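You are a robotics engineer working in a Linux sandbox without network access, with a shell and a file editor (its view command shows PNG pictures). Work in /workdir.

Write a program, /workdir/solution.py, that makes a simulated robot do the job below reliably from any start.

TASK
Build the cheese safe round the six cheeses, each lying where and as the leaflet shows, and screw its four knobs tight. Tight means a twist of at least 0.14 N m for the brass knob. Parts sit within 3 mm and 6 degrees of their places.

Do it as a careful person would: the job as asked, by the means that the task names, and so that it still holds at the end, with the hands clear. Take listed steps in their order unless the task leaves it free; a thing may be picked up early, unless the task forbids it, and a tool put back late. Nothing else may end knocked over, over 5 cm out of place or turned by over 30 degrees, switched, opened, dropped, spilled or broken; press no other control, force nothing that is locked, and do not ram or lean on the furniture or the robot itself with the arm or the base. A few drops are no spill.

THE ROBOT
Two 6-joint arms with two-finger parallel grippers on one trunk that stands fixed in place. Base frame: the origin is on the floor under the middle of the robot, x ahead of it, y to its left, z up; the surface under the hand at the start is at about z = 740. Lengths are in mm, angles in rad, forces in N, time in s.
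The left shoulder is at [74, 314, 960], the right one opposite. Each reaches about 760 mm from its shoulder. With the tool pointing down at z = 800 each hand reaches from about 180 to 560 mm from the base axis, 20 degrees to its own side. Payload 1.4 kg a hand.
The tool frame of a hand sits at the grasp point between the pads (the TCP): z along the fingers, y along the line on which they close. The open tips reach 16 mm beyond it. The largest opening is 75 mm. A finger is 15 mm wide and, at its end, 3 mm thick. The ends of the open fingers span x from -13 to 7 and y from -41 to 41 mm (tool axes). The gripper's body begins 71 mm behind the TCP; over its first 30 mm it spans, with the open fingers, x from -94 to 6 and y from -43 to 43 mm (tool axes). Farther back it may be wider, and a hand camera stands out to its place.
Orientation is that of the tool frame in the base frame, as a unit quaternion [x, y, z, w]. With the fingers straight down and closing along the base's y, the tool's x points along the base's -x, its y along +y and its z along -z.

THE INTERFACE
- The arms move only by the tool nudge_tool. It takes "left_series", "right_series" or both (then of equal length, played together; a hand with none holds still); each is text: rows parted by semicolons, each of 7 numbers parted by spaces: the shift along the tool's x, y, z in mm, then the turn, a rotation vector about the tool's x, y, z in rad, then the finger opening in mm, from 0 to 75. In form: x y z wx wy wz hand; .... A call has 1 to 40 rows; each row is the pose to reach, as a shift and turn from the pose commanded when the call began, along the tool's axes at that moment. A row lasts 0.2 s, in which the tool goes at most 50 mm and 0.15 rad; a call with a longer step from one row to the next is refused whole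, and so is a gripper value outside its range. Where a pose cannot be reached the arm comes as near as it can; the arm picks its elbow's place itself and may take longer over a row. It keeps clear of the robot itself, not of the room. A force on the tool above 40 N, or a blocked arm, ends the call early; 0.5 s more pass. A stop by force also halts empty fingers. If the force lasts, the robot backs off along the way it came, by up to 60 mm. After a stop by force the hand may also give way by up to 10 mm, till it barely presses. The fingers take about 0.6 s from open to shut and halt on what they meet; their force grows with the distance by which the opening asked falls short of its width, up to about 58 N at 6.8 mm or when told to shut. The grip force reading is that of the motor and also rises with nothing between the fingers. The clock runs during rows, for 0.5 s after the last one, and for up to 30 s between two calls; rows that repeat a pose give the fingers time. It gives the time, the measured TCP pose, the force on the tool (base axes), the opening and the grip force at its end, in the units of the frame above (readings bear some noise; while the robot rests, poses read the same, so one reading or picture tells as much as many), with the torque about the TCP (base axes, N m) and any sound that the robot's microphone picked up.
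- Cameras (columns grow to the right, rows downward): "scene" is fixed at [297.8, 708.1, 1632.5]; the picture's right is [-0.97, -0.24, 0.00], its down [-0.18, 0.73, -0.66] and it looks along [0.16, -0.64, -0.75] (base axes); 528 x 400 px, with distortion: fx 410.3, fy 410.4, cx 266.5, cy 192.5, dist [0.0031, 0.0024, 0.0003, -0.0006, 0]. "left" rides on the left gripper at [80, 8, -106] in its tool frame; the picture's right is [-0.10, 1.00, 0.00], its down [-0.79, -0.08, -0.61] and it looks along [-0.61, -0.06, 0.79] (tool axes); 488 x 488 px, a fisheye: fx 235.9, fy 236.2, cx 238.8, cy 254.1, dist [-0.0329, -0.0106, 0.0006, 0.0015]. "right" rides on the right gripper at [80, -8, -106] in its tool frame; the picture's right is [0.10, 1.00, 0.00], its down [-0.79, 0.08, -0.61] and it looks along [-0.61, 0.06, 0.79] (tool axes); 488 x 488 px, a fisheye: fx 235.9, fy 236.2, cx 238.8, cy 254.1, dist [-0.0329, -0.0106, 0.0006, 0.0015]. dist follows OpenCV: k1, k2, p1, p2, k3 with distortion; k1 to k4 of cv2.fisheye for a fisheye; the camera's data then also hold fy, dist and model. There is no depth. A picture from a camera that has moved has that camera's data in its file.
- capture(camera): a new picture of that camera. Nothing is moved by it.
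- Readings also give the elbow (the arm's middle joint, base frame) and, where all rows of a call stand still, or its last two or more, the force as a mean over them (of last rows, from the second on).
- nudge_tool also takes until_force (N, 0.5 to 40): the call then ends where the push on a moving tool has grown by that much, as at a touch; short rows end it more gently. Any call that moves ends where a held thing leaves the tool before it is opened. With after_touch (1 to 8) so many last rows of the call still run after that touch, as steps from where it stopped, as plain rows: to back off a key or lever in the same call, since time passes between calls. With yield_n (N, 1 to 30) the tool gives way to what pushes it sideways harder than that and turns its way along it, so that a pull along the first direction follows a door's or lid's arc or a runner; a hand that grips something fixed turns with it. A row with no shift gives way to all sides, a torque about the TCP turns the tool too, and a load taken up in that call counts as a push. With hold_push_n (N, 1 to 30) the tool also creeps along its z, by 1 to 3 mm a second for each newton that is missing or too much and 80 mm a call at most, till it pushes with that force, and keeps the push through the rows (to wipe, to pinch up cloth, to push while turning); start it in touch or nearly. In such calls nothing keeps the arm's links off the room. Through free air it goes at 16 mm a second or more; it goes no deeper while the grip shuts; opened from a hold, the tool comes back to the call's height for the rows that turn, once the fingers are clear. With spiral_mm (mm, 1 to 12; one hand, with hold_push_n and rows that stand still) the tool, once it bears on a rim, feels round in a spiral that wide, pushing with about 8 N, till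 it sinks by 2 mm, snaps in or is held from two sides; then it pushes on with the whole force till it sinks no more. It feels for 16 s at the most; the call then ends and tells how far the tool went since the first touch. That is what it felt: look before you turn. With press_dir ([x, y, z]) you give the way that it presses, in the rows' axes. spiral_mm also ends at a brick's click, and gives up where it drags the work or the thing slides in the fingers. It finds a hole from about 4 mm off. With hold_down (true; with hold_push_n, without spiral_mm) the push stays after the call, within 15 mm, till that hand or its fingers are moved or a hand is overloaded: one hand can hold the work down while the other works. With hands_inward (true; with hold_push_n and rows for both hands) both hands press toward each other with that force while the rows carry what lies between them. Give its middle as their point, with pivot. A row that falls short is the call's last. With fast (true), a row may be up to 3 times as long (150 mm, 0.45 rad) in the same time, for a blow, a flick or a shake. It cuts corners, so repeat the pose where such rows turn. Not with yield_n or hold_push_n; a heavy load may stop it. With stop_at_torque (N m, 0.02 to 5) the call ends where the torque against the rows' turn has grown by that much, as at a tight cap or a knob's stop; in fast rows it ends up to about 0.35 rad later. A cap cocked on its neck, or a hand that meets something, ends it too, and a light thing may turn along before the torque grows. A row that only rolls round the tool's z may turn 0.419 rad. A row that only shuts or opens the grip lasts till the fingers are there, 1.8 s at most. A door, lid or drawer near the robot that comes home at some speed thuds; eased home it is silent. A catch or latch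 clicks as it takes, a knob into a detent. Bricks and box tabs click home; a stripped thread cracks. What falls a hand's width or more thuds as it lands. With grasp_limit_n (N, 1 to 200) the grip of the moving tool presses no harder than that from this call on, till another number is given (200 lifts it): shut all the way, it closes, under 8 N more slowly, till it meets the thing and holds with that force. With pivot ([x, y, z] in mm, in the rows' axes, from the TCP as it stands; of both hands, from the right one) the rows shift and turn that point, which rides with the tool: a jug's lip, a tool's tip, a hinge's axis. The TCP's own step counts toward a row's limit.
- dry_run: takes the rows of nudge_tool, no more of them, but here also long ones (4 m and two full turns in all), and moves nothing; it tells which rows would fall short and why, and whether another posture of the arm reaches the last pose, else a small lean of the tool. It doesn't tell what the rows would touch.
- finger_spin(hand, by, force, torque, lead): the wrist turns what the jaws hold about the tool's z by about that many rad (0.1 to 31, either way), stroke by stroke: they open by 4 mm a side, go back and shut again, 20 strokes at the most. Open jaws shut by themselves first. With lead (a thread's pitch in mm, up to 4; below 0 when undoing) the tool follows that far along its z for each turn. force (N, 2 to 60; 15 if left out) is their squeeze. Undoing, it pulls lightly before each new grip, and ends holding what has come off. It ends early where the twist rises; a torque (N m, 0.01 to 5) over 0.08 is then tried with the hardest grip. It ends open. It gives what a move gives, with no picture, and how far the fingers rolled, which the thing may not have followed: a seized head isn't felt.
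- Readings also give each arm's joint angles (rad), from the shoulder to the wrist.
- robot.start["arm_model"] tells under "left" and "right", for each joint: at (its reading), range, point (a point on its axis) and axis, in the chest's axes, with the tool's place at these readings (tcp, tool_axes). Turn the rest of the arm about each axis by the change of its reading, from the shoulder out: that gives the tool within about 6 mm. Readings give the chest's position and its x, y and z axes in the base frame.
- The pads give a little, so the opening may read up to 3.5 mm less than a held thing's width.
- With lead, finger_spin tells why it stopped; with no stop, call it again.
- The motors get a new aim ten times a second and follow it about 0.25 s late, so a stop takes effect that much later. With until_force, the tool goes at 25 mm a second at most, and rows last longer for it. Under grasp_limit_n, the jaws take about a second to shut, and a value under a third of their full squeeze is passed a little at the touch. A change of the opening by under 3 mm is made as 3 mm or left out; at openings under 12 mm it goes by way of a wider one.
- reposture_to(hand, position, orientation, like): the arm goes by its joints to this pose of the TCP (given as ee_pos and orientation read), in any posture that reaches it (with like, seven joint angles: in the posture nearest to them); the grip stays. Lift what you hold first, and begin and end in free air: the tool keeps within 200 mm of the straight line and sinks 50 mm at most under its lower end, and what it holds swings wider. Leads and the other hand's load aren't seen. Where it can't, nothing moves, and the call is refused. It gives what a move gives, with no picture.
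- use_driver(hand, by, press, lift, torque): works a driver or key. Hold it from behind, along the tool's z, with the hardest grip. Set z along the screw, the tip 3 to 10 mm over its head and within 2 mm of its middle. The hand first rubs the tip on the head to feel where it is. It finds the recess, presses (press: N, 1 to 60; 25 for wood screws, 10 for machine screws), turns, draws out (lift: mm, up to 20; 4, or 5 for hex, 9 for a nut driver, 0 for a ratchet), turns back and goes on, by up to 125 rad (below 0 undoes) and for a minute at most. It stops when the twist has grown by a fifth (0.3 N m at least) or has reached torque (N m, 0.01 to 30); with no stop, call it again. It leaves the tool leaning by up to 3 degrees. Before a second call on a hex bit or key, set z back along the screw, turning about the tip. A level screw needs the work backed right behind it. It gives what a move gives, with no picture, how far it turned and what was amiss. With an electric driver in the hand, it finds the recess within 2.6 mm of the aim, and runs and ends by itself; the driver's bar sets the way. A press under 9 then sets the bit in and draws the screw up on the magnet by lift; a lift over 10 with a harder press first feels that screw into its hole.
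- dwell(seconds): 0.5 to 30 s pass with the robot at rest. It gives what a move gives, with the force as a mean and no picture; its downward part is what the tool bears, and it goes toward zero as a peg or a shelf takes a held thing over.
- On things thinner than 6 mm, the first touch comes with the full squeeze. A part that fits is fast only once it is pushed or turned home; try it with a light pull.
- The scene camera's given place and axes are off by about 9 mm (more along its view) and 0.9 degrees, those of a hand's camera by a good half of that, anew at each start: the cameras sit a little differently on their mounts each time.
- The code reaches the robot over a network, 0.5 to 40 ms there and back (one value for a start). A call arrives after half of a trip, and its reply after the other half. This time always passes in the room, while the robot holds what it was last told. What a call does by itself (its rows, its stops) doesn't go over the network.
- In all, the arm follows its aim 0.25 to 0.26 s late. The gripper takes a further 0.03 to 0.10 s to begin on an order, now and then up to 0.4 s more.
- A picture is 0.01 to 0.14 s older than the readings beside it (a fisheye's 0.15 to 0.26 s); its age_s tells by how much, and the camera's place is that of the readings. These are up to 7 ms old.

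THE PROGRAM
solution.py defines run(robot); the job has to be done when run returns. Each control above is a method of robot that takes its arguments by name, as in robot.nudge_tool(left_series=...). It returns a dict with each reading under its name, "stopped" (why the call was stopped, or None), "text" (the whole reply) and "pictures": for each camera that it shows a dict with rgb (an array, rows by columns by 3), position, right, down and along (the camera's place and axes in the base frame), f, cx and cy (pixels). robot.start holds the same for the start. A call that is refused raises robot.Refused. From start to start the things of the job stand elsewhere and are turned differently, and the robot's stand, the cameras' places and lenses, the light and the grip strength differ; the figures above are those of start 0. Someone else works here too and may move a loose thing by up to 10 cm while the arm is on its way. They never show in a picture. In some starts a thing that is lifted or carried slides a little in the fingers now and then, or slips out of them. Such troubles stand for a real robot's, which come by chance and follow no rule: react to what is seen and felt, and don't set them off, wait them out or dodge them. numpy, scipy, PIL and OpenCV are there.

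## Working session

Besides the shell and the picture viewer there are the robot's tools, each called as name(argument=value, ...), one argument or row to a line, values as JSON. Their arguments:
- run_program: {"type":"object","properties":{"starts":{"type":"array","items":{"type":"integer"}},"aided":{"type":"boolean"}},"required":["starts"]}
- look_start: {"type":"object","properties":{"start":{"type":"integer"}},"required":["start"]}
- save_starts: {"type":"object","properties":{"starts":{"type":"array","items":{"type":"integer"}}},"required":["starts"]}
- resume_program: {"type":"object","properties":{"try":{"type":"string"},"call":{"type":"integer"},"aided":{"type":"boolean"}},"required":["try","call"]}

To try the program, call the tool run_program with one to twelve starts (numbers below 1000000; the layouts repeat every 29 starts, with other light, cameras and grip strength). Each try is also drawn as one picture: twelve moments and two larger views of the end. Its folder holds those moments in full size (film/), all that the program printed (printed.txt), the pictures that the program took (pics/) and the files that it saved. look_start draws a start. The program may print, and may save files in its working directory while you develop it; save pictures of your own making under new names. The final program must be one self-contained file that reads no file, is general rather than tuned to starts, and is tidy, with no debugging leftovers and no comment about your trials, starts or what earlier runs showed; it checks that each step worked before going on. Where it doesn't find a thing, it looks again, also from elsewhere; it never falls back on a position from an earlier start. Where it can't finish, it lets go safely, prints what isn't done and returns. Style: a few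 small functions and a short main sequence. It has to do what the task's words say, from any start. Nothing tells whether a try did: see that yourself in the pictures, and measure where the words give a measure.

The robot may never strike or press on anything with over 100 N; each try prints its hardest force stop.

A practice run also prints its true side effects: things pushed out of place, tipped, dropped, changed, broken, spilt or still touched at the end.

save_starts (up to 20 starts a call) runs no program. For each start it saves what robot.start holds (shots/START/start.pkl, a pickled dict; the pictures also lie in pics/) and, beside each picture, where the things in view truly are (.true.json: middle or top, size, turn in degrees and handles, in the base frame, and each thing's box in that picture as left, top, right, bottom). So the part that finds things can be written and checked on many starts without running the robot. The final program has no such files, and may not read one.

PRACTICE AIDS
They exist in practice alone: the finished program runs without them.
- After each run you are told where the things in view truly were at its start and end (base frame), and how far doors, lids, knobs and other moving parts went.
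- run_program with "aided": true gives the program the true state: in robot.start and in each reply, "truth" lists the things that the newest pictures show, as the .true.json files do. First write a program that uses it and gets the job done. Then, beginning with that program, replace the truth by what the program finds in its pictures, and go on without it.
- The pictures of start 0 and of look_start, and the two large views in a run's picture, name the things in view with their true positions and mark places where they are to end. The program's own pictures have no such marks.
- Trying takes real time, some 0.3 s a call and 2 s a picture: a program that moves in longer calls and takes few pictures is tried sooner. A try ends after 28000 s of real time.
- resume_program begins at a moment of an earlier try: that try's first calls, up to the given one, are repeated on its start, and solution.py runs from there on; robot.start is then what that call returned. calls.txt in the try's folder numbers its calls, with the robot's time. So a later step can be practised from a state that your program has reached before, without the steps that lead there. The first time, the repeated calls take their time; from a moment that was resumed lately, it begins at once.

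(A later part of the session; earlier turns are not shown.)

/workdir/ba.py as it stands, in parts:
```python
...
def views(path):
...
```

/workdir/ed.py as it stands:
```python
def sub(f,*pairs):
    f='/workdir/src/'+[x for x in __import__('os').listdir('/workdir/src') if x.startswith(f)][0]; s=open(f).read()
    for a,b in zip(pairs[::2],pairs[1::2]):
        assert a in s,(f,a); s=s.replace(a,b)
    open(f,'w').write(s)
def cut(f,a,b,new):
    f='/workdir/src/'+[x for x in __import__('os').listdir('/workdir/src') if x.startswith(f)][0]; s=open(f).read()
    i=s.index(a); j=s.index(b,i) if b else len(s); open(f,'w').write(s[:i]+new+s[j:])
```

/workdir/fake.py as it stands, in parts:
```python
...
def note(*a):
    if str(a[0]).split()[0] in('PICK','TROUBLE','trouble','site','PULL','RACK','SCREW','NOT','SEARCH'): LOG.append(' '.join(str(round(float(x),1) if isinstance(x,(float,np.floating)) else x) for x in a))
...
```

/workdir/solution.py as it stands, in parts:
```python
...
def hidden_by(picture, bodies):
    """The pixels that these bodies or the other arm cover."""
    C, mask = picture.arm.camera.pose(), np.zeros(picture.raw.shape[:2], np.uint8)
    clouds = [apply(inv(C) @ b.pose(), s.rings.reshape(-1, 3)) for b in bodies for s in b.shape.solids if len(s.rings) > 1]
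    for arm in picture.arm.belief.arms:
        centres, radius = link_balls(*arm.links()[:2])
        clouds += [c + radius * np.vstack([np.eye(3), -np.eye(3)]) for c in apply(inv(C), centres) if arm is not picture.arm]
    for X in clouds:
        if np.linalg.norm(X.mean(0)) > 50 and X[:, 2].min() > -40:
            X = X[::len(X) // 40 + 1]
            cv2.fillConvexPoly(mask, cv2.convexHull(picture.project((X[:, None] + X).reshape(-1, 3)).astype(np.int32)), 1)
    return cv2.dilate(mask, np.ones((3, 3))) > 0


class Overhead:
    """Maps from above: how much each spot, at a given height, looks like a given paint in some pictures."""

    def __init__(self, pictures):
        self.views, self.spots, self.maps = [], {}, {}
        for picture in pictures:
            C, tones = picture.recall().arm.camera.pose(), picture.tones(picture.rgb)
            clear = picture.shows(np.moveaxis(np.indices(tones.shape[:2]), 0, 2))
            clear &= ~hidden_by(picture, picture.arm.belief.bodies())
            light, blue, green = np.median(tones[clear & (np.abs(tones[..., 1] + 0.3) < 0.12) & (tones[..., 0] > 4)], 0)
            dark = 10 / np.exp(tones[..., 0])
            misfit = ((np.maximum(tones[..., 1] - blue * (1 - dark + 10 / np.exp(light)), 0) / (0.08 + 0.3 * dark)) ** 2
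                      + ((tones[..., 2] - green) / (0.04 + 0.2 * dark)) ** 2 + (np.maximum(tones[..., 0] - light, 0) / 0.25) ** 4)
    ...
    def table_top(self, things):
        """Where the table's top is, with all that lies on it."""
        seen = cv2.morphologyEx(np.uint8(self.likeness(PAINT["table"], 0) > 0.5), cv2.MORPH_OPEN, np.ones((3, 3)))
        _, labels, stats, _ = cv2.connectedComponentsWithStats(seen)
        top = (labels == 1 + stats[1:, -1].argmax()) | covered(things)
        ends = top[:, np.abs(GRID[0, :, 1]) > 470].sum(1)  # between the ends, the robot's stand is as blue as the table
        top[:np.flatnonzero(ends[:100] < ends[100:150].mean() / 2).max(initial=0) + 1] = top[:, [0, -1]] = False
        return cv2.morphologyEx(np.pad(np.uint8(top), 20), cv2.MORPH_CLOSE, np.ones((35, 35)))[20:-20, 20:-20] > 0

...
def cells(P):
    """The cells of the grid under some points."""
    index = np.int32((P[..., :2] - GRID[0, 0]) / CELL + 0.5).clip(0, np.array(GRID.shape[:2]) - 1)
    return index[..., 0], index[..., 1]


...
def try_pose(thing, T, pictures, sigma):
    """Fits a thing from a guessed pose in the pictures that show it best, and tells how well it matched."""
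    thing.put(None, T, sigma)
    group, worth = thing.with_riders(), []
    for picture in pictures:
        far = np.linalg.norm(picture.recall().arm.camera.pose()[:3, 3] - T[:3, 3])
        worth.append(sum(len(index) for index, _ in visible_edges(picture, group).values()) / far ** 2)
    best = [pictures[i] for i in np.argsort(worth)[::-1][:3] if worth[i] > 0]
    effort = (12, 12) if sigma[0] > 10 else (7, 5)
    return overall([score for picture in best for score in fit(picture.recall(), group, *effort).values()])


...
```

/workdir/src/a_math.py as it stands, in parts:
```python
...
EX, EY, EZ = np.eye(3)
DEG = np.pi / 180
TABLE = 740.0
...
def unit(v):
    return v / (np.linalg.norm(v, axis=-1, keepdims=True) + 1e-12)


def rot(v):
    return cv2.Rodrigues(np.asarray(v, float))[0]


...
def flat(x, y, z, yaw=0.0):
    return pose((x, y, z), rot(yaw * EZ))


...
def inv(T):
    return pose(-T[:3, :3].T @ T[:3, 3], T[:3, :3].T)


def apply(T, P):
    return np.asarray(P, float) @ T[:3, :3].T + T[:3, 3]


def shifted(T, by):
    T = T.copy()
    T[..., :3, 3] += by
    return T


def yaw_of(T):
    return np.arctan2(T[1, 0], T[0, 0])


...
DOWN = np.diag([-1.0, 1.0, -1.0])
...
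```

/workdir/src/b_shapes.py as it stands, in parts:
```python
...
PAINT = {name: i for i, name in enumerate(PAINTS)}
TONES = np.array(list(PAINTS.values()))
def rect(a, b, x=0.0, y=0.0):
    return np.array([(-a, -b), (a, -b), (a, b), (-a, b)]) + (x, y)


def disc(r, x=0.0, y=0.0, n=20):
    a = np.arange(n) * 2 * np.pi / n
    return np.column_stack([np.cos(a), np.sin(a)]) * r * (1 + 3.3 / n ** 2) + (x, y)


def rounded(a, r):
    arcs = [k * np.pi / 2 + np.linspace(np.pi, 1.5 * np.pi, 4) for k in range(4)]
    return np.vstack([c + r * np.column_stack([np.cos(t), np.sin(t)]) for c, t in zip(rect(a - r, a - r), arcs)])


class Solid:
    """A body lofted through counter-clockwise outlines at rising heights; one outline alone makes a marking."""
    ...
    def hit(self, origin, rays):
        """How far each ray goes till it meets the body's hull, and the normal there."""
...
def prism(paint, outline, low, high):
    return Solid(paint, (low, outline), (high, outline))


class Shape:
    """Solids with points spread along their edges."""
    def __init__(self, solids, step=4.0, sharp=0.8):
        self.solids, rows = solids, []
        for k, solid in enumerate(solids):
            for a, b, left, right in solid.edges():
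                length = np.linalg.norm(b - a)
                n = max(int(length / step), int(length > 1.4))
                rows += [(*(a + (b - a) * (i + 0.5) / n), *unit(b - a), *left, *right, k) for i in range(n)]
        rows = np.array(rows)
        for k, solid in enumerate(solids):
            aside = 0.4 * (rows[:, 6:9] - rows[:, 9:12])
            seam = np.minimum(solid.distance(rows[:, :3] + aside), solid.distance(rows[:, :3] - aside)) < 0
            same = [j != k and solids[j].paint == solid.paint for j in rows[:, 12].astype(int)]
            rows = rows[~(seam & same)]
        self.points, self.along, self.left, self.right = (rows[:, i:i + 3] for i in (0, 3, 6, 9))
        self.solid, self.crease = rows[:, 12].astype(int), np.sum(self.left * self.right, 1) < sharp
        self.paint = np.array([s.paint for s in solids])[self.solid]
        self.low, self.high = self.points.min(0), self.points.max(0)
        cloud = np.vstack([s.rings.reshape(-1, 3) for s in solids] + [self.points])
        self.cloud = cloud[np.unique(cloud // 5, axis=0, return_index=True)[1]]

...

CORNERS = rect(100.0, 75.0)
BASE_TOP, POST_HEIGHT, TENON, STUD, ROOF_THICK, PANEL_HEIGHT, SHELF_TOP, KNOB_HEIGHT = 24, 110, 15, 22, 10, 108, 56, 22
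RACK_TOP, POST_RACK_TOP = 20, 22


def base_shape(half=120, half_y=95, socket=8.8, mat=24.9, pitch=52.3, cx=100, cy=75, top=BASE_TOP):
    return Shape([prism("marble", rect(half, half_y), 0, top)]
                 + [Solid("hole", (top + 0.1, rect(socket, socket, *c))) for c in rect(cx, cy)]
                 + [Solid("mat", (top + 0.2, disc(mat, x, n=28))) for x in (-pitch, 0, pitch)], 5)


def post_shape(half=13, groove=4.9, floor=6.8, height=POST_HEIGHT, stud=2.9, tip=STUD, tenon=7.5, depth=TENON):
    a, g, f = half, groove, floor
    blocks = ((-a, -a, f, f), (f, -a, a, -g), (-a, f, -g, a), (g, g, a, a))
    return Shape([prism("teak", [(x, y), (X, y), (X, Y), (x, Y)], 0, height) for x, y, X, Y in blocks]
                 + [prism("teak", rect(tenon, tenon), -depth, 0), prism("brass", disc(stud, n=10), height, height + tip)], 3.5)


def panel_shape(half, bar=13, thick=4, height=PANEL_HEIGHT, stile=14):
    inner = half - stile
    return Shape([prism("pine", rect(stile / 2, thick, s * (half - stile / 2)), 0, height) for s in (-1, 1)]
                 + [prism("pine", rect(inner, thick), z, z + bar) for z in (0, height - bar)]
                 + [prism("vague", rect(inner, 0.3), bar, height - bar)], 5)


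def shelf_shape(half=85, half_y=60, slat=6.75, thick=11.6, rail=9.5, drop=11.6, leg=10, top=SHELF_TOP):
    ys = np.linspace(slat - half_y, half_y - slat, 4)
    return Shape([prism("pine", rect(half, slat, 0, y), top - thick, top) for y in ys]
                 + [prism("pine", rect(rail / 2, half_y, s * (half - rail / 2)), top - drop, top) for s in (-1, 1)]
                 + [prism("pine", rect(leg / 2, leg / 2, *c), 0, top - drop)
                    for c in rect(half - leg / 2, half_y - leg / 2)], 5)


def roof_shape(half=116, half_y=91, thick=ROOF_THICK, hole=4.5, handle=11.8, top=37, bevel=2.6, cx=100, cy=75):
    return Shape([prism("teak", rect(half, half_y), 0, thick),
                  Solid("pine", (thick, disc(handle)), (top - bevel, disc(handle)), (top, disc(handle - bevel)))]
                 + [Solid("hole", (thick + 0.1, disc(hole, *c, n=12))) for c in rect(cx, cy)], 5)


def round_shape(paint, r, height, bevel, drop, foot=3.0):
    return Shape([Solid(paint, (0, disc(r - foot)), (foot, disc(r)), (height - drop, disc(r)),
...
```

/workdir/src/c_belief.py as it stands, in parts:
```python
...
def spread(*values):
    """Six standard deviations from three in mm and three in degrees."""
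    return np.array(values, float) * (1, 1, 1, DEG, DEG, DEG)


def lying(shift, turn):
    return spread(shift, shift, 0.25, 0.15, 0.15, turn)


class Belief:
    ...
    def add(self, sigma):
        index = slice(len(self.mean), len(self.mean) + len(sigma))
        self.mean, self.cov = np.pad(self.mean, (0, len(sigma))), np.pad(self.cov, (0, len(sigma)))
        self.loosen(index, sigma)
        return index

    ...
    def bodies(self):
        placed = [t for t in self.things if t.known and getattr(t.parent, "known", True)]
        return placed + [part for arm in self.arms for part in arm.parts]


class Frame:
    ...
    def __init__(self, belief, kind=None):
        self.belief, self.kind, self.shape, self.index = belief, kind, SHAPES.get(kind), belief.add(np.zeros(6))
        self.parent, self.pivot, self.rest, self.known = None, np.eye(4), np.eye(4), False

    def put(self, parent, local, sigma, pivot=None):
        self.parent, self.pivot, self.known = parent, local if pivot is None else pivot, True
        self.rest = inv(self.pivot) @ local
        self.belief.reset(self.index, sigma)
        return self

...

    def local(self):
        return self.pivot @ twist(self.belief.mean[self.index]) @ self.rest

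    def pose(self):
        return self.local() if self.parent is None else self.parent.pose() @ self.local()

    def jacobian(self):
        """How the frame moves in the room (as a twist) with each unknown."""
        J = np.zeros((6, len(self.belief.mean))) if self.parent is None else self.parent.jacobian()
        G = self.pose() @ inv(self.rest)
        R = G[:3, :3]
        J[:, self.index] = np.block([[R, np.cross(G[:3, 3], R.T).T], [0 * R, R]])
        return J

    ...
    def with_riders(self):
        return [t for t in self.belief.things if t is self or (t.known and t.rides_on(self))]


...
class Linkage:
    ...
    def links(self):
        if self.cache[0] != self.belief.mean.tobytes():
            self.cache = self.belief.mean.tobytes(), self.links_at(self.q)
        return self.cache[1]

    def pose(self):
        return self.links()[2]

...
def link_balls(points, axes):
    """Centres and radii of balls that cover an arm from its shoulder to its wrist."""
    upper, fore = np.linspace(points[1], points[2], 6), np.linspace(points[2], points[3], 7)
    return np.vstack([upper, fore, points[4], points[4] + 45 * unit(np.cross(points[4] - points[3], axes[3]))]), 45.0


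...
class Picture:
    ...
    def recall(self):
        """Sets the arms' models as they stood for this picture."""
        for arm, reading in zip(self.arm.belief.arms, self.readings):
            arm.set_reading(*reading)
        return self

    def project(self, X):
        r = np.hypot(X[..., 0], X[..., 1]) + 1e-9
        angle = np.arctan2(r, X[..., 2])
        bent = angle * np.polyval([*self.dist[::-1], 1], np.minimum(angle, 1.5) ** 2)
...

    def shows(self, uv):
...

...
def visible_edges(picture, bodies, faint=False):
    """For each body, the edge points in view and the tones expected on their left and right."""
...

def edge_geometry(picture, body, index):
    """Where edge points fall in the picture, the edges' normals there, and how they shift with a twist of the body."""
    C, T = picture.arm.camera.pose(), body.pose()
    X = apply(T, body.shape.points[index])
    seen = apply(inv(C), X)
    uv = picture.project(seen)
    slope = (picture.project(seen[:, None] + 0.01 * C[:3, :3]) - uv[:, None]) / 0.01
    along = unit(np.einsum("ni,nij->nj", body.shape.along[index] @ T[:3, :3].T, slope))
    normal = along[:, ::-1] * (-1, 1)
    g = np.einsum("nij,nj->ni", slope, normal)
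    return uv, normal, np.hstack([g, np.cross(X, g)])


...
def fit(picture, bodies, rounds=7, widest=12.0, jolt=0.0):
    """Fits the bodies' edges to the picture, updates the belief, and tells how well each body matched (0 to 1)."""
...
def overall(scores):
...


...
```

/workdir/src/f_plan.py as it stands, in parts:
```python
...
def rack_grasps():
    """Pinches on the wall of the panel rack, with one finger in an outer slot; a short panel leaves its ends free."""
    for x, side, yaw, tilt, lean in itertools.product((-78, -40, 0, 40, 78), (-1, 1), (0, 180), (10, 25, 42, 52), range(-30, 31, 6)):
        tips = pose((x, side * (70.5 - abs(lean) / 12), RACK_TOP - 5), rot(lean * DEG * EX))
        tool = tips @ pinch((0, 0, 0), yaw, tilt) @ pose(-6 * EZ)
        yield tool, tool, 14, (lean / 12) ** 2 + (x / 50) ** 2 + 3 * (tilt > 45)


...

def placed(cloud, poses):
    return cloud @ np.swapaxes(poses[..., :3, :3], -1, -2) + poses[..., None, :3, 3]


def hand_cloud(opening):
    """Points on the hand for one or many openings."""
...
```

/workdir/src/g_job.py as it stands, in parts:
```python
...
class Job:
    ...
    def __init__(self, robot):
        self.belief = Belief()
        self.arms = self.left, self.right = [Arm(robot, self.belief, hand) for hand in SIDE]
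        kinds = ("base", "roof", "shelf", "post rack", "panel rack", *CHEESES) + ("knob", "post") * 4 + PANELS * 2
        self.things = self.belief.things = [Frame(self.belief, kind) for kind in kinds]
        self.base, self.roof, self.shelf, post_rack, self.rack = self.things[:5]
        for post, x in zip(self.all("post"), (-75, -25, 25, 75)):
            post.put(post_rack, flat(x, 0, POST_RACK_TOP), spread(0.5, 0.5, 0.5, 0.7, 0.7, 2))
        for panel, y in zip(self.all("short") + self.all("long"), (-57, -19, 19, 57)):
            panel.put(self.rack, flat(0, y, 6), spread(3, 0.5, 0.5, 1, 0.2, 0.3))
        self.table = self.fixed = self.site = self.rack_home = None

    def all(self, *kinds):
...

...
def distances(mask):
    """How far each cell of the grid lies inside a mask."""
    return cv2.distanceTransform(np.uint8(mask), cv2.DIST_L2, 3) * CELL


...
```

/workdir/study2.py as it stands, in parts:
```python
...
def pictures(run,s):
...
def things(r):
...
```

View /workdir/tmp/m.png

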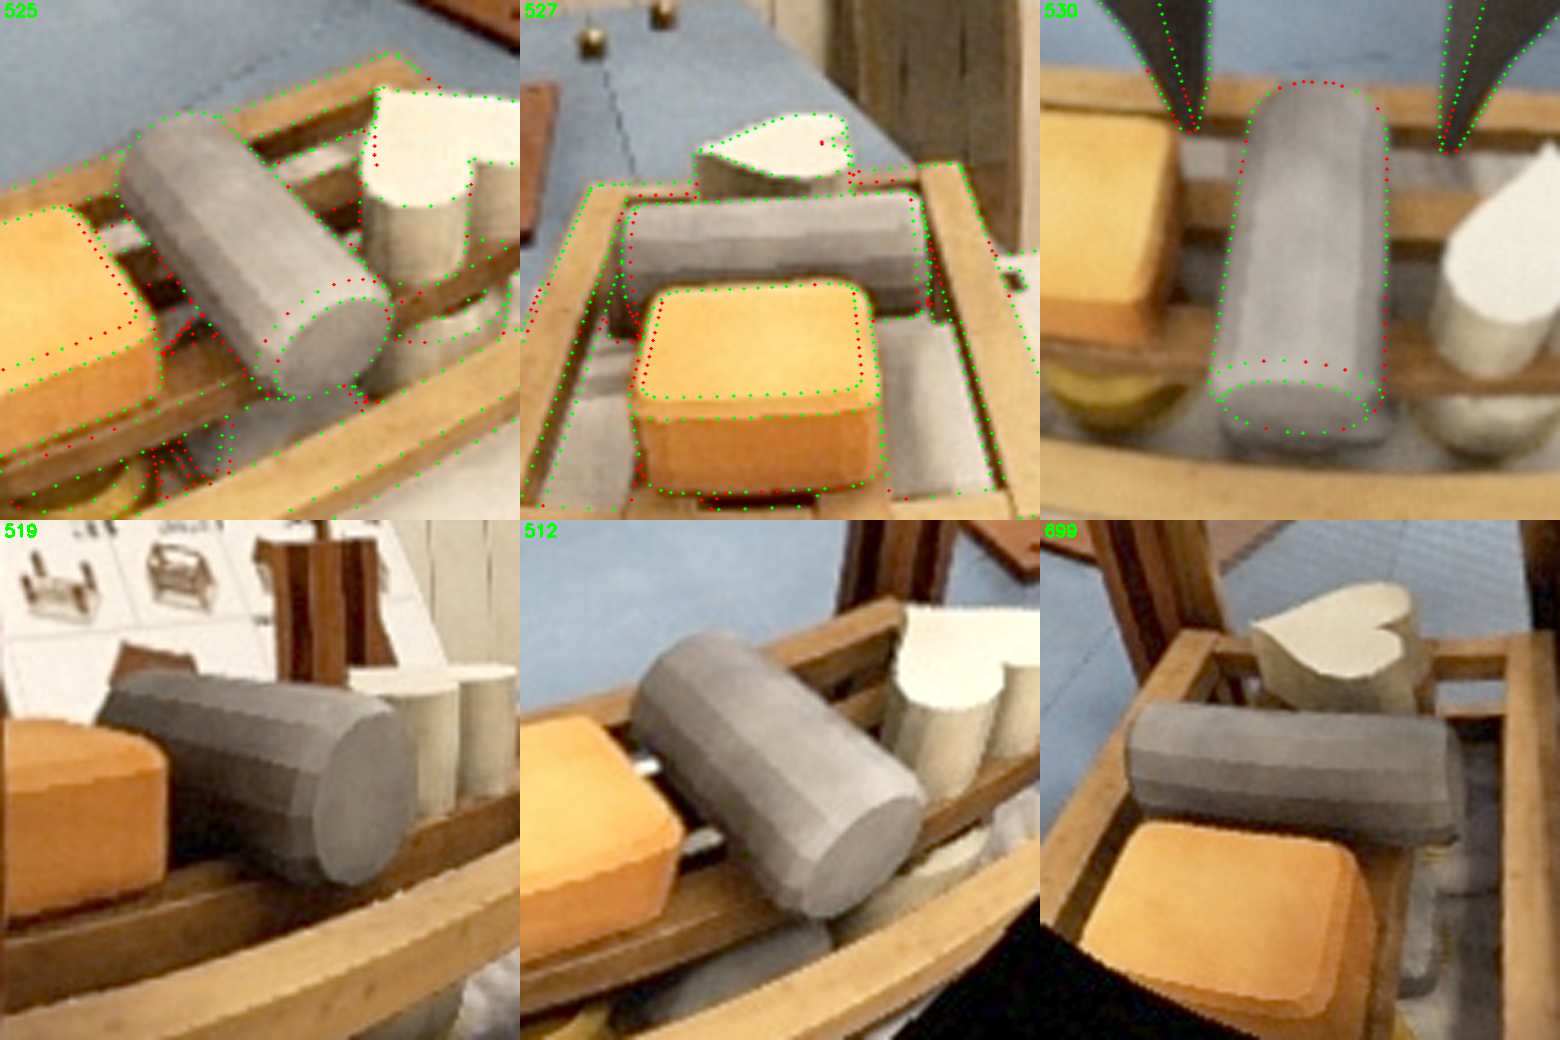

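```bash
cd /workdir && cat ed.py && cat fake.py && cat sv.py && cat fake2.py
```

```text
def sub(f,*pairs):
    f='/workdir/src/'+[x for x in __import__('os').listdir('/workdir/src') if x.startswith(f)][0]; s=open(f).read()
    for a,b in zip(pairs[::2],pairs[1::2]):
        assert a in s,(f,a); s=s.replace(a,b)
    open(f,'w').write(s)
def cut(f,a,b,new):
    f='/workdir/src/'+[x for x in __import__('os').listdir('/workdir/src') if x.startswith(f)][0]; s=open(f).read()
    i=s.index(a); j=s.index(b,i) if b else len(s); open(f,'w').write(s[:i]+new+s[j:])
"""Offline dry run of the planning with perfect arms: python fake.py run start [checkpoint]"""
import dev,sys,time
from dev import *
G=vars(dev); LOG=[]
class R:
    class Refused(Exception): pass
def play(moves,rest=1,**o):
    for arm,aims in moves.items():
        last=arm.aim
        for T in aims:
            d,a=gap(last,T); last=T
            assert d<=(150 if o.get('fast') else 50) and a<=(.45 if o.get('fast') else .15),(d,a)
            if leeway(ik(arm.side,T))<-.01 or gap(fk(arm.side,ik(arm.side,T)),T)[0]>1: raise Trouble('FAKE out of reach %.2f'%leeway(ik(arm.side,T)))
        G['simt']+=.2*(len(aims)+rest)+.5
        arm.aim=aims[-1]; w=arm.opening or getattr(arm,'want',21)
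        arm.set_reading(ik(arm.side,arm.aim),w); arm.reply={arm.hand+'_moment':[0,0,.3],arm.hand+'_grip_force':0,arm.hand+'_wrist_force':[0,0,0]}
    if 'stop_at_torque' in o: G['simt']+=100; return True
    return False
def observe(arm,thing,*o): return .8
real_reach=dev.hover
def hover(job,arm,thing,g):
    real_reach(job,arm,thing,g); arm.want=8 if thing.kind in PANELS and GRASPS[thing.kind].width[g]<13 else GRASPS[thing.kind].width[g]
real_screw=dev.screw
def screw(job,knob):
    for a in job.arms: a.want=21
    real_screw(job,knob)
def note(*a):
    if str(a[0]).split()[0] in('PICK','TROUBLE','trouble','site','PULL','RACK','SCREW','NOT','SEARCH'): LOG.append(' '.join(str(round(float(x),1) if isinstance(x,(float,np.floating)) else x) for x in a))
Arm.look=lambda s:None
G.update(match_up=lambda *a:.8,snap=lambda *a:0,STIFFNESS=1e9,check_hold=lambda *a:.8,play=play,observe=observe,hover=hover,screw=screw,note=note,checkpoint=lambda *a:0,print=lambda *a:0,simt=0,search=lambda job:0)
def dry(run,s,name='survey'):
    job=ck(run,name,s); LOG.clear(); G['simt']=0; t=time.time()
    job.__dict__.setdefault("rack", job.things[4])
    for a in job.arms: a.robot=R; a.__dict__.setdefault('blocked',[])
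    for th in job.missing(): print('missing',th.kind); job.things.remove(th)
    try:
        if name=='survey': dev.bring_base(job)
        dev.build(job); dev.stand_clear(job); res='ok'
    except Hopeless as e: res='FAILED %s'%e
    picks=[l.split() for l in LOG if l.startswith('PICK')]
    print(s,res,'picks',len(picks),'sim %d cpu %d'%(G['simt'],time.time()-t),[l for l in LOG if l.startswith(('site','PULL'))],[l[5:] for l in LOG if l.startswith(('RACK','SCREW'))],sorted({l for l in LOG if l.lower().startswith('trouble')}),flush=True)
    return job
if __name__=='__main__':
    for s in sys.argv[2].split(','):
        dry(int(sys.argv[1]),int(s))
        if len(sys.argv)>3: print('\n'.join(LOG))
"""Offline survey from a run's logged calls: python sv.py run starts"""
from dev import *
import study2
class Tape:
    class Refused(Exception): pass
    def __init__(s,run,st):
        s.start=start(st%29) if st<29 else None
        s.L=log(run,st); s.P={r['n']:f for r,last,f in study2.pictures(run,st)}; s.k=0; s.n=0
    def nudge_tool(s,**kw):
        r=s.L[s.k]; s.k+=1; s.n=s.k; assert r['call']=='nudge_tool'; return r
    def capture(s,camera):
        r=s.L[s.k]; s.k+=1; s.n=s.k; return {'pictures':{camera:study2.load(s.P[r['n']])}}
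def pictures(run,st):
    job=Job(Tape(run,st)); sweep(job.left, parking(job.left))
    right,left=list(overview(job.right)),list(overview(job.left)); return job,right,left
if __name__=='__main__':
    import dev
    for st in map(int,sys.argv[2].split(',')):
        job,right,left=pictures(int(sys.argv[1]),st)
        for own in (right,left):
            m=best_fit(own[0].recall(), own[0].arm.parts, 12, 0.8); a=own[0].arm
            print(st,a.hand,'fingers',round(m,2),job.belief.mean[a.camera.index]/spread(1,1,1,1,1,1))
"""Dry run of the panels alone on true layouts"""
from fake import *
import fake
def truthjob(s):
    job=ck(36,'survey',0); T=truth(s); used=set()
    for a in job.arms: a.robot=R
    for t in T:
        k=KIND[t['name']]
        if k in('post','short','long'): continue
        job.all(k)[0].put(None,shifted(true_pose(t),(-7,0,0)),lying(1,1))
    for rack,ns in ((job.things[3],('post',)),(job.rack,('short','long'))):
        P=[true_pose(t) for t in T if KIND[t['name']] in ns]; c=np.mean(P,0)[:2,3]; yaw=yaw_of(P[0])
        if len(ns)>1 and (P[-1]-P[0])[:2,3]@(-np.sin(yaw),np.cos(yaw))<0: yaw+=np.pi
        rack.put(None,flat(c[0]-7,c[1],TABLE,yaw),lying(1,1))
    for k in job.all('knob'): job.things.remove(k)
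    x,y=np.moveaxis(GRID,2,0); job.map_room((x>270)&(x<850)&(np.abs(y+50)<600))
    return job
if __name__=='__main__':
  for s in (range(int(sys.argv[1][1:]),29,2) if sys.argv[1][0]=='h' else map(int,sys.argv[1].split(','))):
    job=truthjob(s); LOG.clear(); t=time.time()
    for k in job.all(*CHEESES,'shelf'): job.things.remove(k)
    job.site=dev.choose_site(job,4); job.base.put(None,job.site,lying(1,1)); job.rack_home=job.rack.pose()
    for p,T in zip(job.all('post'),PLACES['post']): p.put(job.base,T,lying(1,1))
    try:
        dev.place_all(job,['short']); dev.place_all(job,['long']); dev.turn_rack(job); res='ok'
    except Hopeless as e: res='FAILED'
    out=[]
    for l in LOG:
        w=l.split()
        if w[0]=='PICK': out.append(w[1][0]+w[2])
        elif w[0]=='RACK' and w[1]!=w[2]: out.append('R'+' '.join(w[3:]))
        elif w[0].lower()=='trouble' and l not in out: out.append(l)
    print(s,res,'%d s'%(time.time()-t),' | '.join(out)[:330],'END',np.round(gap(job.rack.pose(),job.rack_home)/np.r_[1,DEG]),flush=True)
```

```bash
cd /workdir && cat > tmp/e.py <<'E'
import sys; sys.path.insert(0,'/workdir')
from ed import *
sub('b_',"""        self.low, self.high = self.points.min(0), self.points.max(0)
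""","""        self.low, self.high = self.points.min(0), self.points.max(0)
        self.middle, self.box = (self.low + self.high) / 2, np.array([*itertools.product(*zip(self.low, self.high))])
""")
cut('b_','CORNERS = rect(',None,'''CORNERS = rect(100.0, 75.0)
BASE_TOP, SHELF_TOP, RACK_TOP, POST_RACK_TOP = 24, 56, 20, 22
POST_HEIGHT, TENON, STUD, PANEL_HEIGHT, ROOF_THICK = 110, 15, 22, 108, 10
POST_SLOTS, PANEL_SLOTS = (-75, -25, 25, 75), (-57, -19, 19, 57)


def base_shape():
    return Shape([prism("marble", rect(120, 95), 0, BASE_TOP)]
                 + [Solid("hole", (BASE_TOP + 0.1, rect(8.8, 8.8, *corner))) for corner in CORNERS]
                 + [Solid("mat", (BASE_TOP + 0.2, disc(24.9, x, n=28))) for x in (-52.3, 0, 52.3)], 5)


def post_shape(a=13, groove=4.9, floor=6.8):
    blocks = ((-a, -a, floor, floor), (floor, -a, a, -groove), (-a, floor, -groove, a), (groove, groove, a, a))
    return Shape([prism("teak", [(x, y), (X, y), (X, Y), (x, Y)], 0, POST_HEIGHT) for x, y, X, Y in blocks]
                 + [prism("teak", rect(7.5, 7.5), -TENON, 0),
                    prism("brass", disc(2.9, n=10), POST_HEIGHT, POST_HEIGHT + STUD)], 3.5)


def panel_shape(half, bar=13, stile=14):
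    return Shape([prism("pine", rect(stile / 2, 4, s * (half - stile / 2)), 0, PANEL_HEIGHT) for s in (-1, 1)]
                 + [prism("pine", rect(half - stile, 4), z, z + bar) for z in (0, PANEL_HEIGHT - bar)]
                 + [prism("vague", rect(half - stile, 0.3), bar, PANEL_HEIGHT - bar)], 5)


def shelf_shape(under=SHELF_TOP - 11.6):
    return Shape([prism("pine", rect(85, 6.75, 0, y), under, SHELF_TOP) for y in np.linspace(-53.25, 53.25, 4)]
                 + [prism("pine", rect(4.75, 60, x), under, SHELF_TOP) for x in (-80.25, 80.25)]
                 + [prism("pine", rect(5, 5, *corner), 0, under) for corner in rect(80, 55)], 5)


def roof_shape():
    return Shape([prism("teak", rect(116, 91), 0, ROOF_THICK),
                  Solid("pine", (ROOF_THICK, disc(11.8)), (34.4, disc(11.8)), (37, disc(9.2)))]
                 + [Solid("hole", (ROOF_THICK + 0.1, disc(4.5, *corner, n=12))) for corner in CORNERS], 5)


def drum(paint, r, height, foot=3.0):
    return Solid(paint, (0, disc(r - foot)), (foot, disc(r)), (height - 4, disc(r)), (height, disc(r - 4)))


def knob_shape():
    return Shape([drum("brass", 11, 22, 0.5), Solid("hole", (0.1, disc(3.3, n=10)), at=pose(R=DOWN))], 3)


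def square_shape():
    face, side = rounded(20, 3.5), rounded(23, 6.5)
    return Shape([Solid("orange", (0, face), (3, side), (21.3, side), (24.3, face))], 3)


def pyramid_shape():
    foot = rounded(23.1, 6.1)
    return Shape([Solid("grey", (0, foot), (11.4, foot), (37.3, rounded(12, 3.1)))], 3, 0.94)


def heart_shape():
    t = -np.arange(32) * np.pi / 16
    y = 13 * np.cos(t) - 5 * np.cos(2 * t) - 2 * np.cos(3 * t) - np.cos(4 * t)
    return Shape([prism("white", np.column_stack([24.8 * np.sin(t) ** 3, 1.556 * (y + 2.54)]), 0, 24)], 3)


def log_shape():
    face, side = (np.clip(disc(r, 0, 13, 14), (-99, 0), (99, 13 + r)) for r in (13.3, 16))
    return Shape([Solid("grey", (-36, face), (-33.3, side), (33.3, side), (36, face), at=pose(R=rot(np.pi / 2 * EX)))], 3)


def rack_shape(half, top, holes, step):
    return Shape([prism("pine", rect(*half), 0, top)] + [Solid("hole", (top + 0.1, hole)) for hole in holes], step)


def finger_shape(side):
    def level(z, near, thick):
        far, pad = -6.9 - 0.84 * (16 - z), 0.15 + 0.03 * (16 - z)
        outline = np.array([(far, pad), (near, pad), (near, thick), (far, thick)]) * (1, side)
        return z, outline[::side]
    tip, knuckle, root = level(16, 6, 2.8), level(-11.4, 6.25, 7.55), level(-40, 6.45, 19.2)
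    return Shape([Solid("black", knuckle, tip), Solid("black", root, knuckle),
                  Solid("vague", level(-69, 7, 25), level(-52, 7, 25), level(-39, 6.45, 18.7))], 2.0)


def palm_shape():
    """The gripper's body, the wrist, and the camera on its bracket."""
    return Shape([prism("vague", rect(51, 45, -44), -90, -63), prism("vague", disc(32, -44, n=10), -280, -90),
                  prism("vague", rect(15, 17, 89), -140, -122), prism("vague", rect(8, 15, 80), -122, -104),
                  prism("vague", rect(47, 5, 35), -140, -120)]
                 + [Solid("vague", (-62.5, rect(51, y, -44))) for y in (10, 28)], 6)


SHAPES = {
    "base": base_shape(), "post": post_shape(), "short": panel_shape(67), "long": panel_shape(92),
    "shelf": shelf_shape(), "roof": roof_shape(), "knob": knob_shape(),
    "white": Shape([drum("white", 23, 34)], 3), "yellow": Shape([drum("yellow", 23, 26)], 3),
    "square": square_shape(), "pyramid": pyramid_shape(), "heart": heart_shape(), "log": log_shape(),
    "post rack": rack_shape((100, 28), POST_RACK_TOP, [rect(8.8, 8.8, x) for x in POST_SLOTS], 5),
    "panel rack": rack_shape((102.5, 76), RACK_TOP, [rect(94.6, 5, 0, y) for y in PANEL_SLOTS], 6),
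    "finger+": finger_shape(1), "finger-": finger_shape(-1), "palm": palm_shape()}
CHEESES = ("pyramid", "white", "yellow", "heart", "log", "square")
SMALL = CHEESES + ("knob",)
PANELS = ("short", "long")
SLABS = ("base", "shelf", "roof", "post rack", "panel rack")  # things on whose flat tops others can come to lie
''')
sub('c_',"""        self.parent, self.pivot, self.rest, self.known = None, np.eye(4), np.eye(4), False
""","""        self.parent, self.pivot, self.rest, self.known = None, np.eye(4), np.eye(4), False
        self.trail, self.losses = [], 0
""","""    def local(self):
""","""    def lose(self):
        \"\"\"Notes that a thing has to be looked for, and where it was last.\"\"\"
        self.trail, self.losses = self.trail[-1:] + [self.pose()], self.losses + 1
        self.put(None, self.pose(), np.zeros(6)).known = False

    def local(self):
""","""    def jacobian(self):
        \"\"\"How the frame""","""    def middle(self):
        return apply(self.pose(), self.shape.middle)

    def top(self):
        return apply(self.pose(), self.shape.cloud)[:, 2].max()

    def tilt(self):
        return np.arccos(np.clip(self.pose()[2, 2], -1, 1))

    def jacobian(self):
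        \"\"\"How the frame""","""        placed = [t for t in self.things if t.known and getattr(t.parent, "known", True)]
        return placed + [part""","""        known = [t for t in self.things if t.known and getattr(t.parent, "known", True)]
        return known + [part""")
sub('a_',"""def shifted(T, by):""","""def placed(cloud, poses):
    return cloud @ np.swapaxes(poses[..., :3, :3], -1, -2) + poses[..., None, :3, 3]


def shifted(T, by):""")
sub('f_',"""def placed(cloud, poses):
    return cloud @ np.swapaxes(poses[..., :3, :3], -1, -2) + poses[..., None, :3, 3]


""","")
E
python tmp/e.py; cat > src/d_find.py <<'E'


# ---------------------------------------------------------------- finding things

CELL = 3.0
GRID = np.stack(np.meshgrid(np.arange(90, 880, CELL), np.arange(-760, 690, CELL), indexing="ij"), -1)
TURNS = {"knob": 12, "white": 12, "yellow": 12, "square": 4, "pyramid": 4, "heart": 1, "post": 1}  # else two look alike
NEAR_TURNS = {"post": 4, "post rack": 2, "panel rack": 2}  # so many turns look nearly alike
FALLS = {  # how a thing can lie other than upright: tipped by so many degrees, after a turn by so many
    "knob": [(90, 0), (180, 0)], "white": [(90, 0)], "yellow": [(90, 0)], "square": [(90, 0)],
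    "pyramid": [(113, 0), (180, 0)], "heart": [(90, 45), (90, 270)], "log": [(a, 0) for a in range(60, 181, 24)],
    "post": [(30, 0), (60, 0), (90, 0)], **dict.fromkeys(PANELS, [(25, 90), (55, 90), (90, 90)])}
Guess = namedtuple("Guess", "pose sigma bonus")
Offer = namedtuple("Offer", "worth match kind guess pose")


def cells(P):
    """The cells of the grid under some points."""
    index = np.int32((P[..., :2] - GRID[0, 0]) / CELL + 0.5).clip(0, np.array(GRID.shape[:2]) - 1)
    return index[..., 0], index[..., 1]


def covered(things, T=None):
    """The cells under some things, or under one in another pose."""
    mask = np.zeros(GRID.shape[:2], np.uint8)
    for thing in things:
        corners = np.column_stack(cells(apply(thing.pose() if T is None else T, thing.shape.box))[::-1])
        cv2.fillConvexPoly(mask, cv2.convexHull(np.int32(corners)), 1)
    return mask > 0


def distances(mask):
    """How far each cell of the grid lies inside a mask."""
    return cv2.distanceTransform(np.uint8(mask), cv2.DIST_L2, 3) * CELL


def resting(shape, R=np.eye(3)):
    """The pose in which a turned shape touches the plane z = 0, with its middle over the origin."""
    return pose(-np.append((R @ shape.middle)[:2], (shape.cloud @ R[2]).min()), R)


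def toppled(shape, T, ground):
    """A pose set down on uneven ground as it is, and, if that lowers it, tilted as far as it would fall."""
    turns = np.vstack([(0, 0), *(disc(a * DEG, n=16) for a in range(3, 41, 3))])
    poses = np.array([pose(apply(T, shape.middle), rot((a, b, 0)) @ T[:3, :3]) for a, b in turns]) @ pose(-shape.middle)
    P = placed(shape.cloud, poses)
    lift = (ground[cells(P)] - P[..., 2]).max(1)
    return [shifted(poses[k], lift[k] * EZ) for k in sorted({0, (lift + 4 * np.hypot(*turns.T)).argmin()})]


def hidden_by(picture, bodies):
    """The pixels that these bodies or the other arm cover."""
    C, mask = picture.arm.camera.pose(), np.zeros(picture.raw.shape[:2], np.uint8)
    clouds = [apply(inv(C) @ b.pose(), s.rings.reshape(-1, 3)) for b in bodies for s in b.shape.solids if len(s.rings) > 1]
    for arm in picture.arm.belief.arms:
        if arm is not picture.arm:
            centres, radius = link_balls(*arm.links()[:2])
            clouds += [c + radius * np.vstack([np.eye(3), -np.eye(3)]) for c in apply(inv(C), centres)]
    for X in clouds:
        if np.linalg.norm(X.mean(0)) > 50 and X[:, 2].min() > -40:
            X = X[::len(X) // 40 + 1]
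            cv2.fillConvexPoly(mask, cv2.convexHull(np.int32(picture.project((X[:, None] + X).reshape(-1, 3)))), 1)
    return cv2.dilate(mask, np.ones((3, 3))) > 0


def like_paint(tones, paint):
    return 1 / (1 + (np.sum(((tones - TONES[paint, :3]) / TONES[paint, 3:] / (1.8, 1.3, 1.3)) ** 2, -1) / 6) ** 2)


def like_table(tones, clear):
    """How much each pixel looks like the table, in the light or in shadow."""
    blues = tones[clear & (np.abs(tones[..., 1] + 0.3) < 0.12) & (tones[..., 0] > 4)]
    light, blue, green = np.median(np.vstack([blues, TONES[PAINT["table"], :3]]), 0)
    dark = 10 / np.exp(tones[..., 0])
    misfit = ((np.maximum(tones[..., 1] - blue * (1 - dark + 10 / np.exp(light)), 0) / (0.08 + 0.3 * dark)) ** 2
              + ((tones[..., 2] - green) / (0.04 + 0.2 * dark)) ** 2 + (np.maximum(tones[..., 0] - light, 0) / 0.25) ** 4)
    return 1 / (1 + (misfit / 4) ** 2)


def top_view(thing, rest):
    """Marks (x, y, height, paint) on a resting thing and its riders as seen from above, and on the table round it."""
    cloud = apply(rest, thing.shape.points)
    low, high = cloud.min(0)[:2] - 14, cloud.max(0)[:2] + 14
    step = np.clip((high - low).max() / 60, 1, 3)
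    xy = np.stack(np.meshgrid(*(np.arange(a, b, step) for a, b in zip(low, high)), indexing="ij"), -1)
    height, paint = np.zeros(xy.shape[:2]), np.zeros(xy.shape[:2], np.uint8)
    rays = unit(np.dstack([xy, np.full(xy.shape[:2], -1e5)])).reshape(-1, 3)
    for part in thing.with_riders():
        T = inv(part.pose()) @ thing.pose() @ inv(rest)
        for solid in part.shape.solids:
            z = 1e5 + (solid.hit(apply(T, 1e5 * EZ), rays @ T[:3, :3].T)[0] * rays[:, 2]).reshape(height.shape)
            paint[z > height], height = solid.paint, np.maximum(height, z)
    depth, away = (cv2.distanceTransform(np.uint8(m), cv2.DIST_L2, 3) * step for m in (paint > 0, paint == 0))
    marks, some = np.dstack([xy, np.round(height / 8) * 8, paint]), np.random.default_rng(0).permutation
    rim = (depth > 2) & ((depth < 10) | (paint == PAINT["mat"]) | (height > 100))
    rim &= (paint != PAINT["hole"]) & (paint != PAINT["vague"]) & ((paint != PAINT["brass"]) | (height.max() < 100))
    inside = np.vstack([some(marks[(paint == p) & rim])[:60] for p in np.unique(paint[rim])])
    around = some(marks[(away > 3) & (away < 9)])[:50]
    around[:, 2] = np.round(min(cloud[:, 2].max(), 56) / 12) * 8
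    return ([(x, y, z, int(p)) for x, y, z, p in group] for group in (inside, around))


class Overhead:
    """Maps from above: how much each spot, at a given height, looks like a given paint in some pictures.

    Pixels that the known things account for are left out.
    """

    def __init__(self, pictures):
        bodies = pictures[0].arm.belief.bodies()
        slabs = [b for b in bodies if b.kind in SLABS and not isinstance(b.parent, Linkage)]
        tops = [np.where(distances(covered([b])) > 5, b.pose()[2, 3] + b.shape.solids[0].rings[-1, 0, 2], 0) for b in slabs]
        self.ground, self.views, self.maps = np.max([np.full(GRID.shape[:2], TABLE), *tops], 0), [], {}
        for picture in pictures:
            C, tones = picture.recall().arm.camera.pose(), picture.tones(picture.rgb)
            clear = picture.shows(np.moveaxis(np.indices(tones.shape[:2]), 0, 2))
            clear &= ~hidden_by(picture, [b for b in bodies if b not in slabs])
            for slab in slabs:
                clear &= ~hidden_by(picture, [slab]) | np.all([like_paint(tones, p) < 0.3 for p in set(slab.shape.paint)], 0)
            self.views.append((picture, C, np.float32(np.dstack([tones, like_table(tones, clear), clear]))))

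    def likeness(self, paint, height):
        if (paint, height) not in self.maps:
            total, weights = 0.005 * (paint == PAINT["table"]), 0.01
            for picture, C, layers in self.views:
                X = np.float32(apply(inv(C), np.dstack([GRID, self.ground + height])))
                far, seen = np.linalg.norm(X, axis=2), cv2.remap(layers, np.float32(picture.project(X)), None, 1)
                weight, table = seen[..., 4] * (350 / far) ** 3 * (C[2, 3] - TABLE) / far, seen[..., 3]
                like = 1.4 * table if paint == PAINT["table"] else (1 - table ** 2) * like_paint(seen[..., :3], paint)
                total, weights = total + weight * like, weights + weight
            self.maps[paint, height] = np.float32(np.minimum(total / weights, 1))
        return self.maps[paint, height]

    def table_top(self, things):
        """Where the table's top is, with all that lies on it."""
        seen = cv2.morphologyEx(np.uint8(self.likeness(PAINT["table"], 0) > 0.5), cv2.MORPH_OPEN, np.ones((3, 3)))
        _, labels, stats, _ = cv2.connectedComponentsWithStats(seen)
        top = (labels == 1 + stats[1:, -1].argmax()) | covered(things)
        ends = top[:, np.abs(GRID[0, :, 1]) > 470].sum(1)  # between the ends, the robot's stand is as blue as the table
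        top[:np.flatnonzero(ends[:100] < ends[100:150].mean() / 2).max(initial=0) + 1] = top[:, [0, -1]] = False
        return cv2.morphologyEx(np.pad(np.uint8(top), 20), cv2.MORPH_CLOSE, np.ones((35, 35)))[20:-20, 20:-20] > 0

    def candidates(self, thing, allowed, count, fall=(0, 0)):
        """The poses at which the maps look most like the thing, upright or fallen, and how much they do."""
        rest = resting(thing.shape, rot(fall[0] * DEG * EY) @ rot(fall[1] * DEG * EZ))
        inside, around = top_view(thing, rest)
        folds = 1 if fall[0] % 180 else TURNS.get(thing.kind, 2)
        yaws = np.arange(0, 360 / folds if folds < 12 else 1, 4 if np.ptp(thing.shape.box, axis=0).max() > 120 else 12) * DEG

        def match(marks, yaw):
            total = np.zeros(np.add(GRID.shape[:2], 120), np.float32)
            for x, y, height, paint in marks:
                i, j = 60 - np.round(rot(yaw * EZ)[:2, :2] @ (x, y) / CELL).astype(int)
                total[i:i + len(GRID), j:j + GRID.shape[1]] += self.likeness(paint, height)
            return total[60:-60, 60:-60] / len(marks)
        scores = np.empty((len(yaws), *allowed.shape), np.float32)
        for k, yaw in enumerate(yaws):
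            scores[k] = (match(inside, yaw) * match(around, yaw)) ** 2 * allowed
        for _ in range(count):
            k, i, j = np.unravel_index(scores.argmax(), scores.shape)
            if scores[k, i, j] > 0.02:
                yield flat(*GRID[i, j], self.ground[i, j], yaws[k]) @ rest, scores[k, i, j]
            turn = np.abs(np.angle(np.exp(1j * folds * (yaws - yaws[k])))) / folds
            scores[turn < 0.5, max(i - 5, 0):i + 6, max(j - 5, 0):j + 7] = 0

    def standing(self, thing, count, sigma=lying(3, 5)):
        """Guesses at where a thing stands upright on the table."""
        others = [t for t in thing.belief.things if t.known and t.parent is None]
        free = ~covered(others) & (self.table_top(others) | (thing.kind in SLABS))
        return [Guess(T, sigma, 0.3 * likeness) for T, likeness in self.candidates(thing, free, count + 3)]

    def anywhere(self, thing, count, allowed):
        """Guesses at where and how a thing has come to lie."""
        found = [option for fall in [(0, 0)] + FALLS.get(thing.kind, [])
                 for option in self.candidates(thing, allowed, count + (3 if thing.kind == "knob" else 2), fall)]
        found += [(flat(*(T[:2, 3] + aside), 0, yaw_of(T)), 0) for T in thing.trail[-1:] for aside in [0, *disc(10, n=6)]]
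        guesses = []
        for T, likeness in found:
            bonus = 0.1 * likeness - 0.03 * (T[2, 2] < 0.9)
            poses = toppled(thing.shape, T, self.ground)
            if likeness or not poses[1:]:
                guesses.append(Guess(T if likeness else poses[0], lying(4, 6), bonus))
            if poses[1:]:
                guesses += [Guess(leaning, spread(4, 4, 4, 8, 8, 6), bonus - 0.04) for leaning in poses]
        return guesses


def try_pose(thing, guess, pictures):
    """Fits a thing from a guessed pose in the pictures that show it best, and tells how well it matched."""
    T, group, worth = guess.pose, thing.with_riders(), []
    thing.put(None, T, guess.sigma, flat(*apply(T, thing.shape.middle)[:2], T[2, 3], yaw_of(T)))
    for picture in pictures:
        far = np.linalg.norm(picture.recall().arm.camera.pose()[:3, 3] - T[:3, 3])
        worth.append(edges_in_view(picture, group) / far ** 2)
    best = [pictures[i] for i in np.argsort(worth)[::-1][:3] if worth[i] > 0]
    effort = (12, 12) if guess.sigma[0] > 10 else (7, 5)
    return overall([score for picture in best for score in fit(picture.recall(), group, *effort).values()])


def offers_for(thing, guesses, pictures):
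    """How well each guess turns out, the best first; the belief stays as it was."""
    belief, offers = thing.belief, []
    for guess in guesses:
        saved = belief.mean.copy(), belief.cov.copy()
        match = try_pose(thing, guess, pictures)
        offers.append(Offer(match + guess.bonus, match, thing.kind, guess, thing.pose()))
        (belief.mean, belief.cov), thing.known = saved, False
    return sorted(offers, key=lambda offer: -offer.worth)


def find(things, pictures, least, guesser=Overhead.standing, **options):
    """Looks for things in some pictures; the best matches claim their places first."""
    for thing in things:
        thing.known = False
    overhead, offers = Overhead(pictures), []
    for kind in dict.fromkeys(t.kind for t in things):
        thing, *more = [t for t in things if t.kind == kind]
        first, n = offers_for(thing, guesser(overhead, thing, 1 + len(more), **options), pictures), NEAR_TURNS.get(kind, 0)
        turned = [o.guess._replace(pose=o.pose @ flat(0, 0, 0, 2 * np.pi * k / n)) for o in first[:4] for k in range(n)]
        second = offers_for(thing, turned, pictures)
        offers += first + second + offers_for(thing, [o.guess._replace(pose=o.pose) for o in second[:4]], pictures)
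    for offer in sorted(offers, key=lambda offer: -offer.worth):
        thing = next((t for t in things if t.kind == offer.kind and not t.known), None)
        rivals = [t.middle() for t in things[0].belief.things if t.known and (t in things or t.kind == offer.kind)]
        if thing and offer.match > least and all(np.linalg.norm(p - apply(offer.pose, thing.shape.middle)) > 19 for p in rivals):
            try_pose(thing, offer.guess, pictures)
    note("  offers", [(o.kind, round(o.match, 2), o.pose[:3, 3].round(), round(np.arccos(o.pose[2, 2] * .99999) / DEG), round(yaw_of(o.pose) / DEG)) for o in sorted(offers, key=lambda o: -o[0])[:5] if len(things) < 4])
E
cat > tmp/e.py <<'E'
import sys; sys.path.insert(0,'/workdir')
from ed import *
sub('c_',"""def edge_geometry(""","""def edges_in_view(picture, bodies):
    return sum(len(index) for index, _ in visible_edges(picture, bodies).values())


def edge_geometry(""")
E
python tmp/e.py
```

```text
(no output)
```

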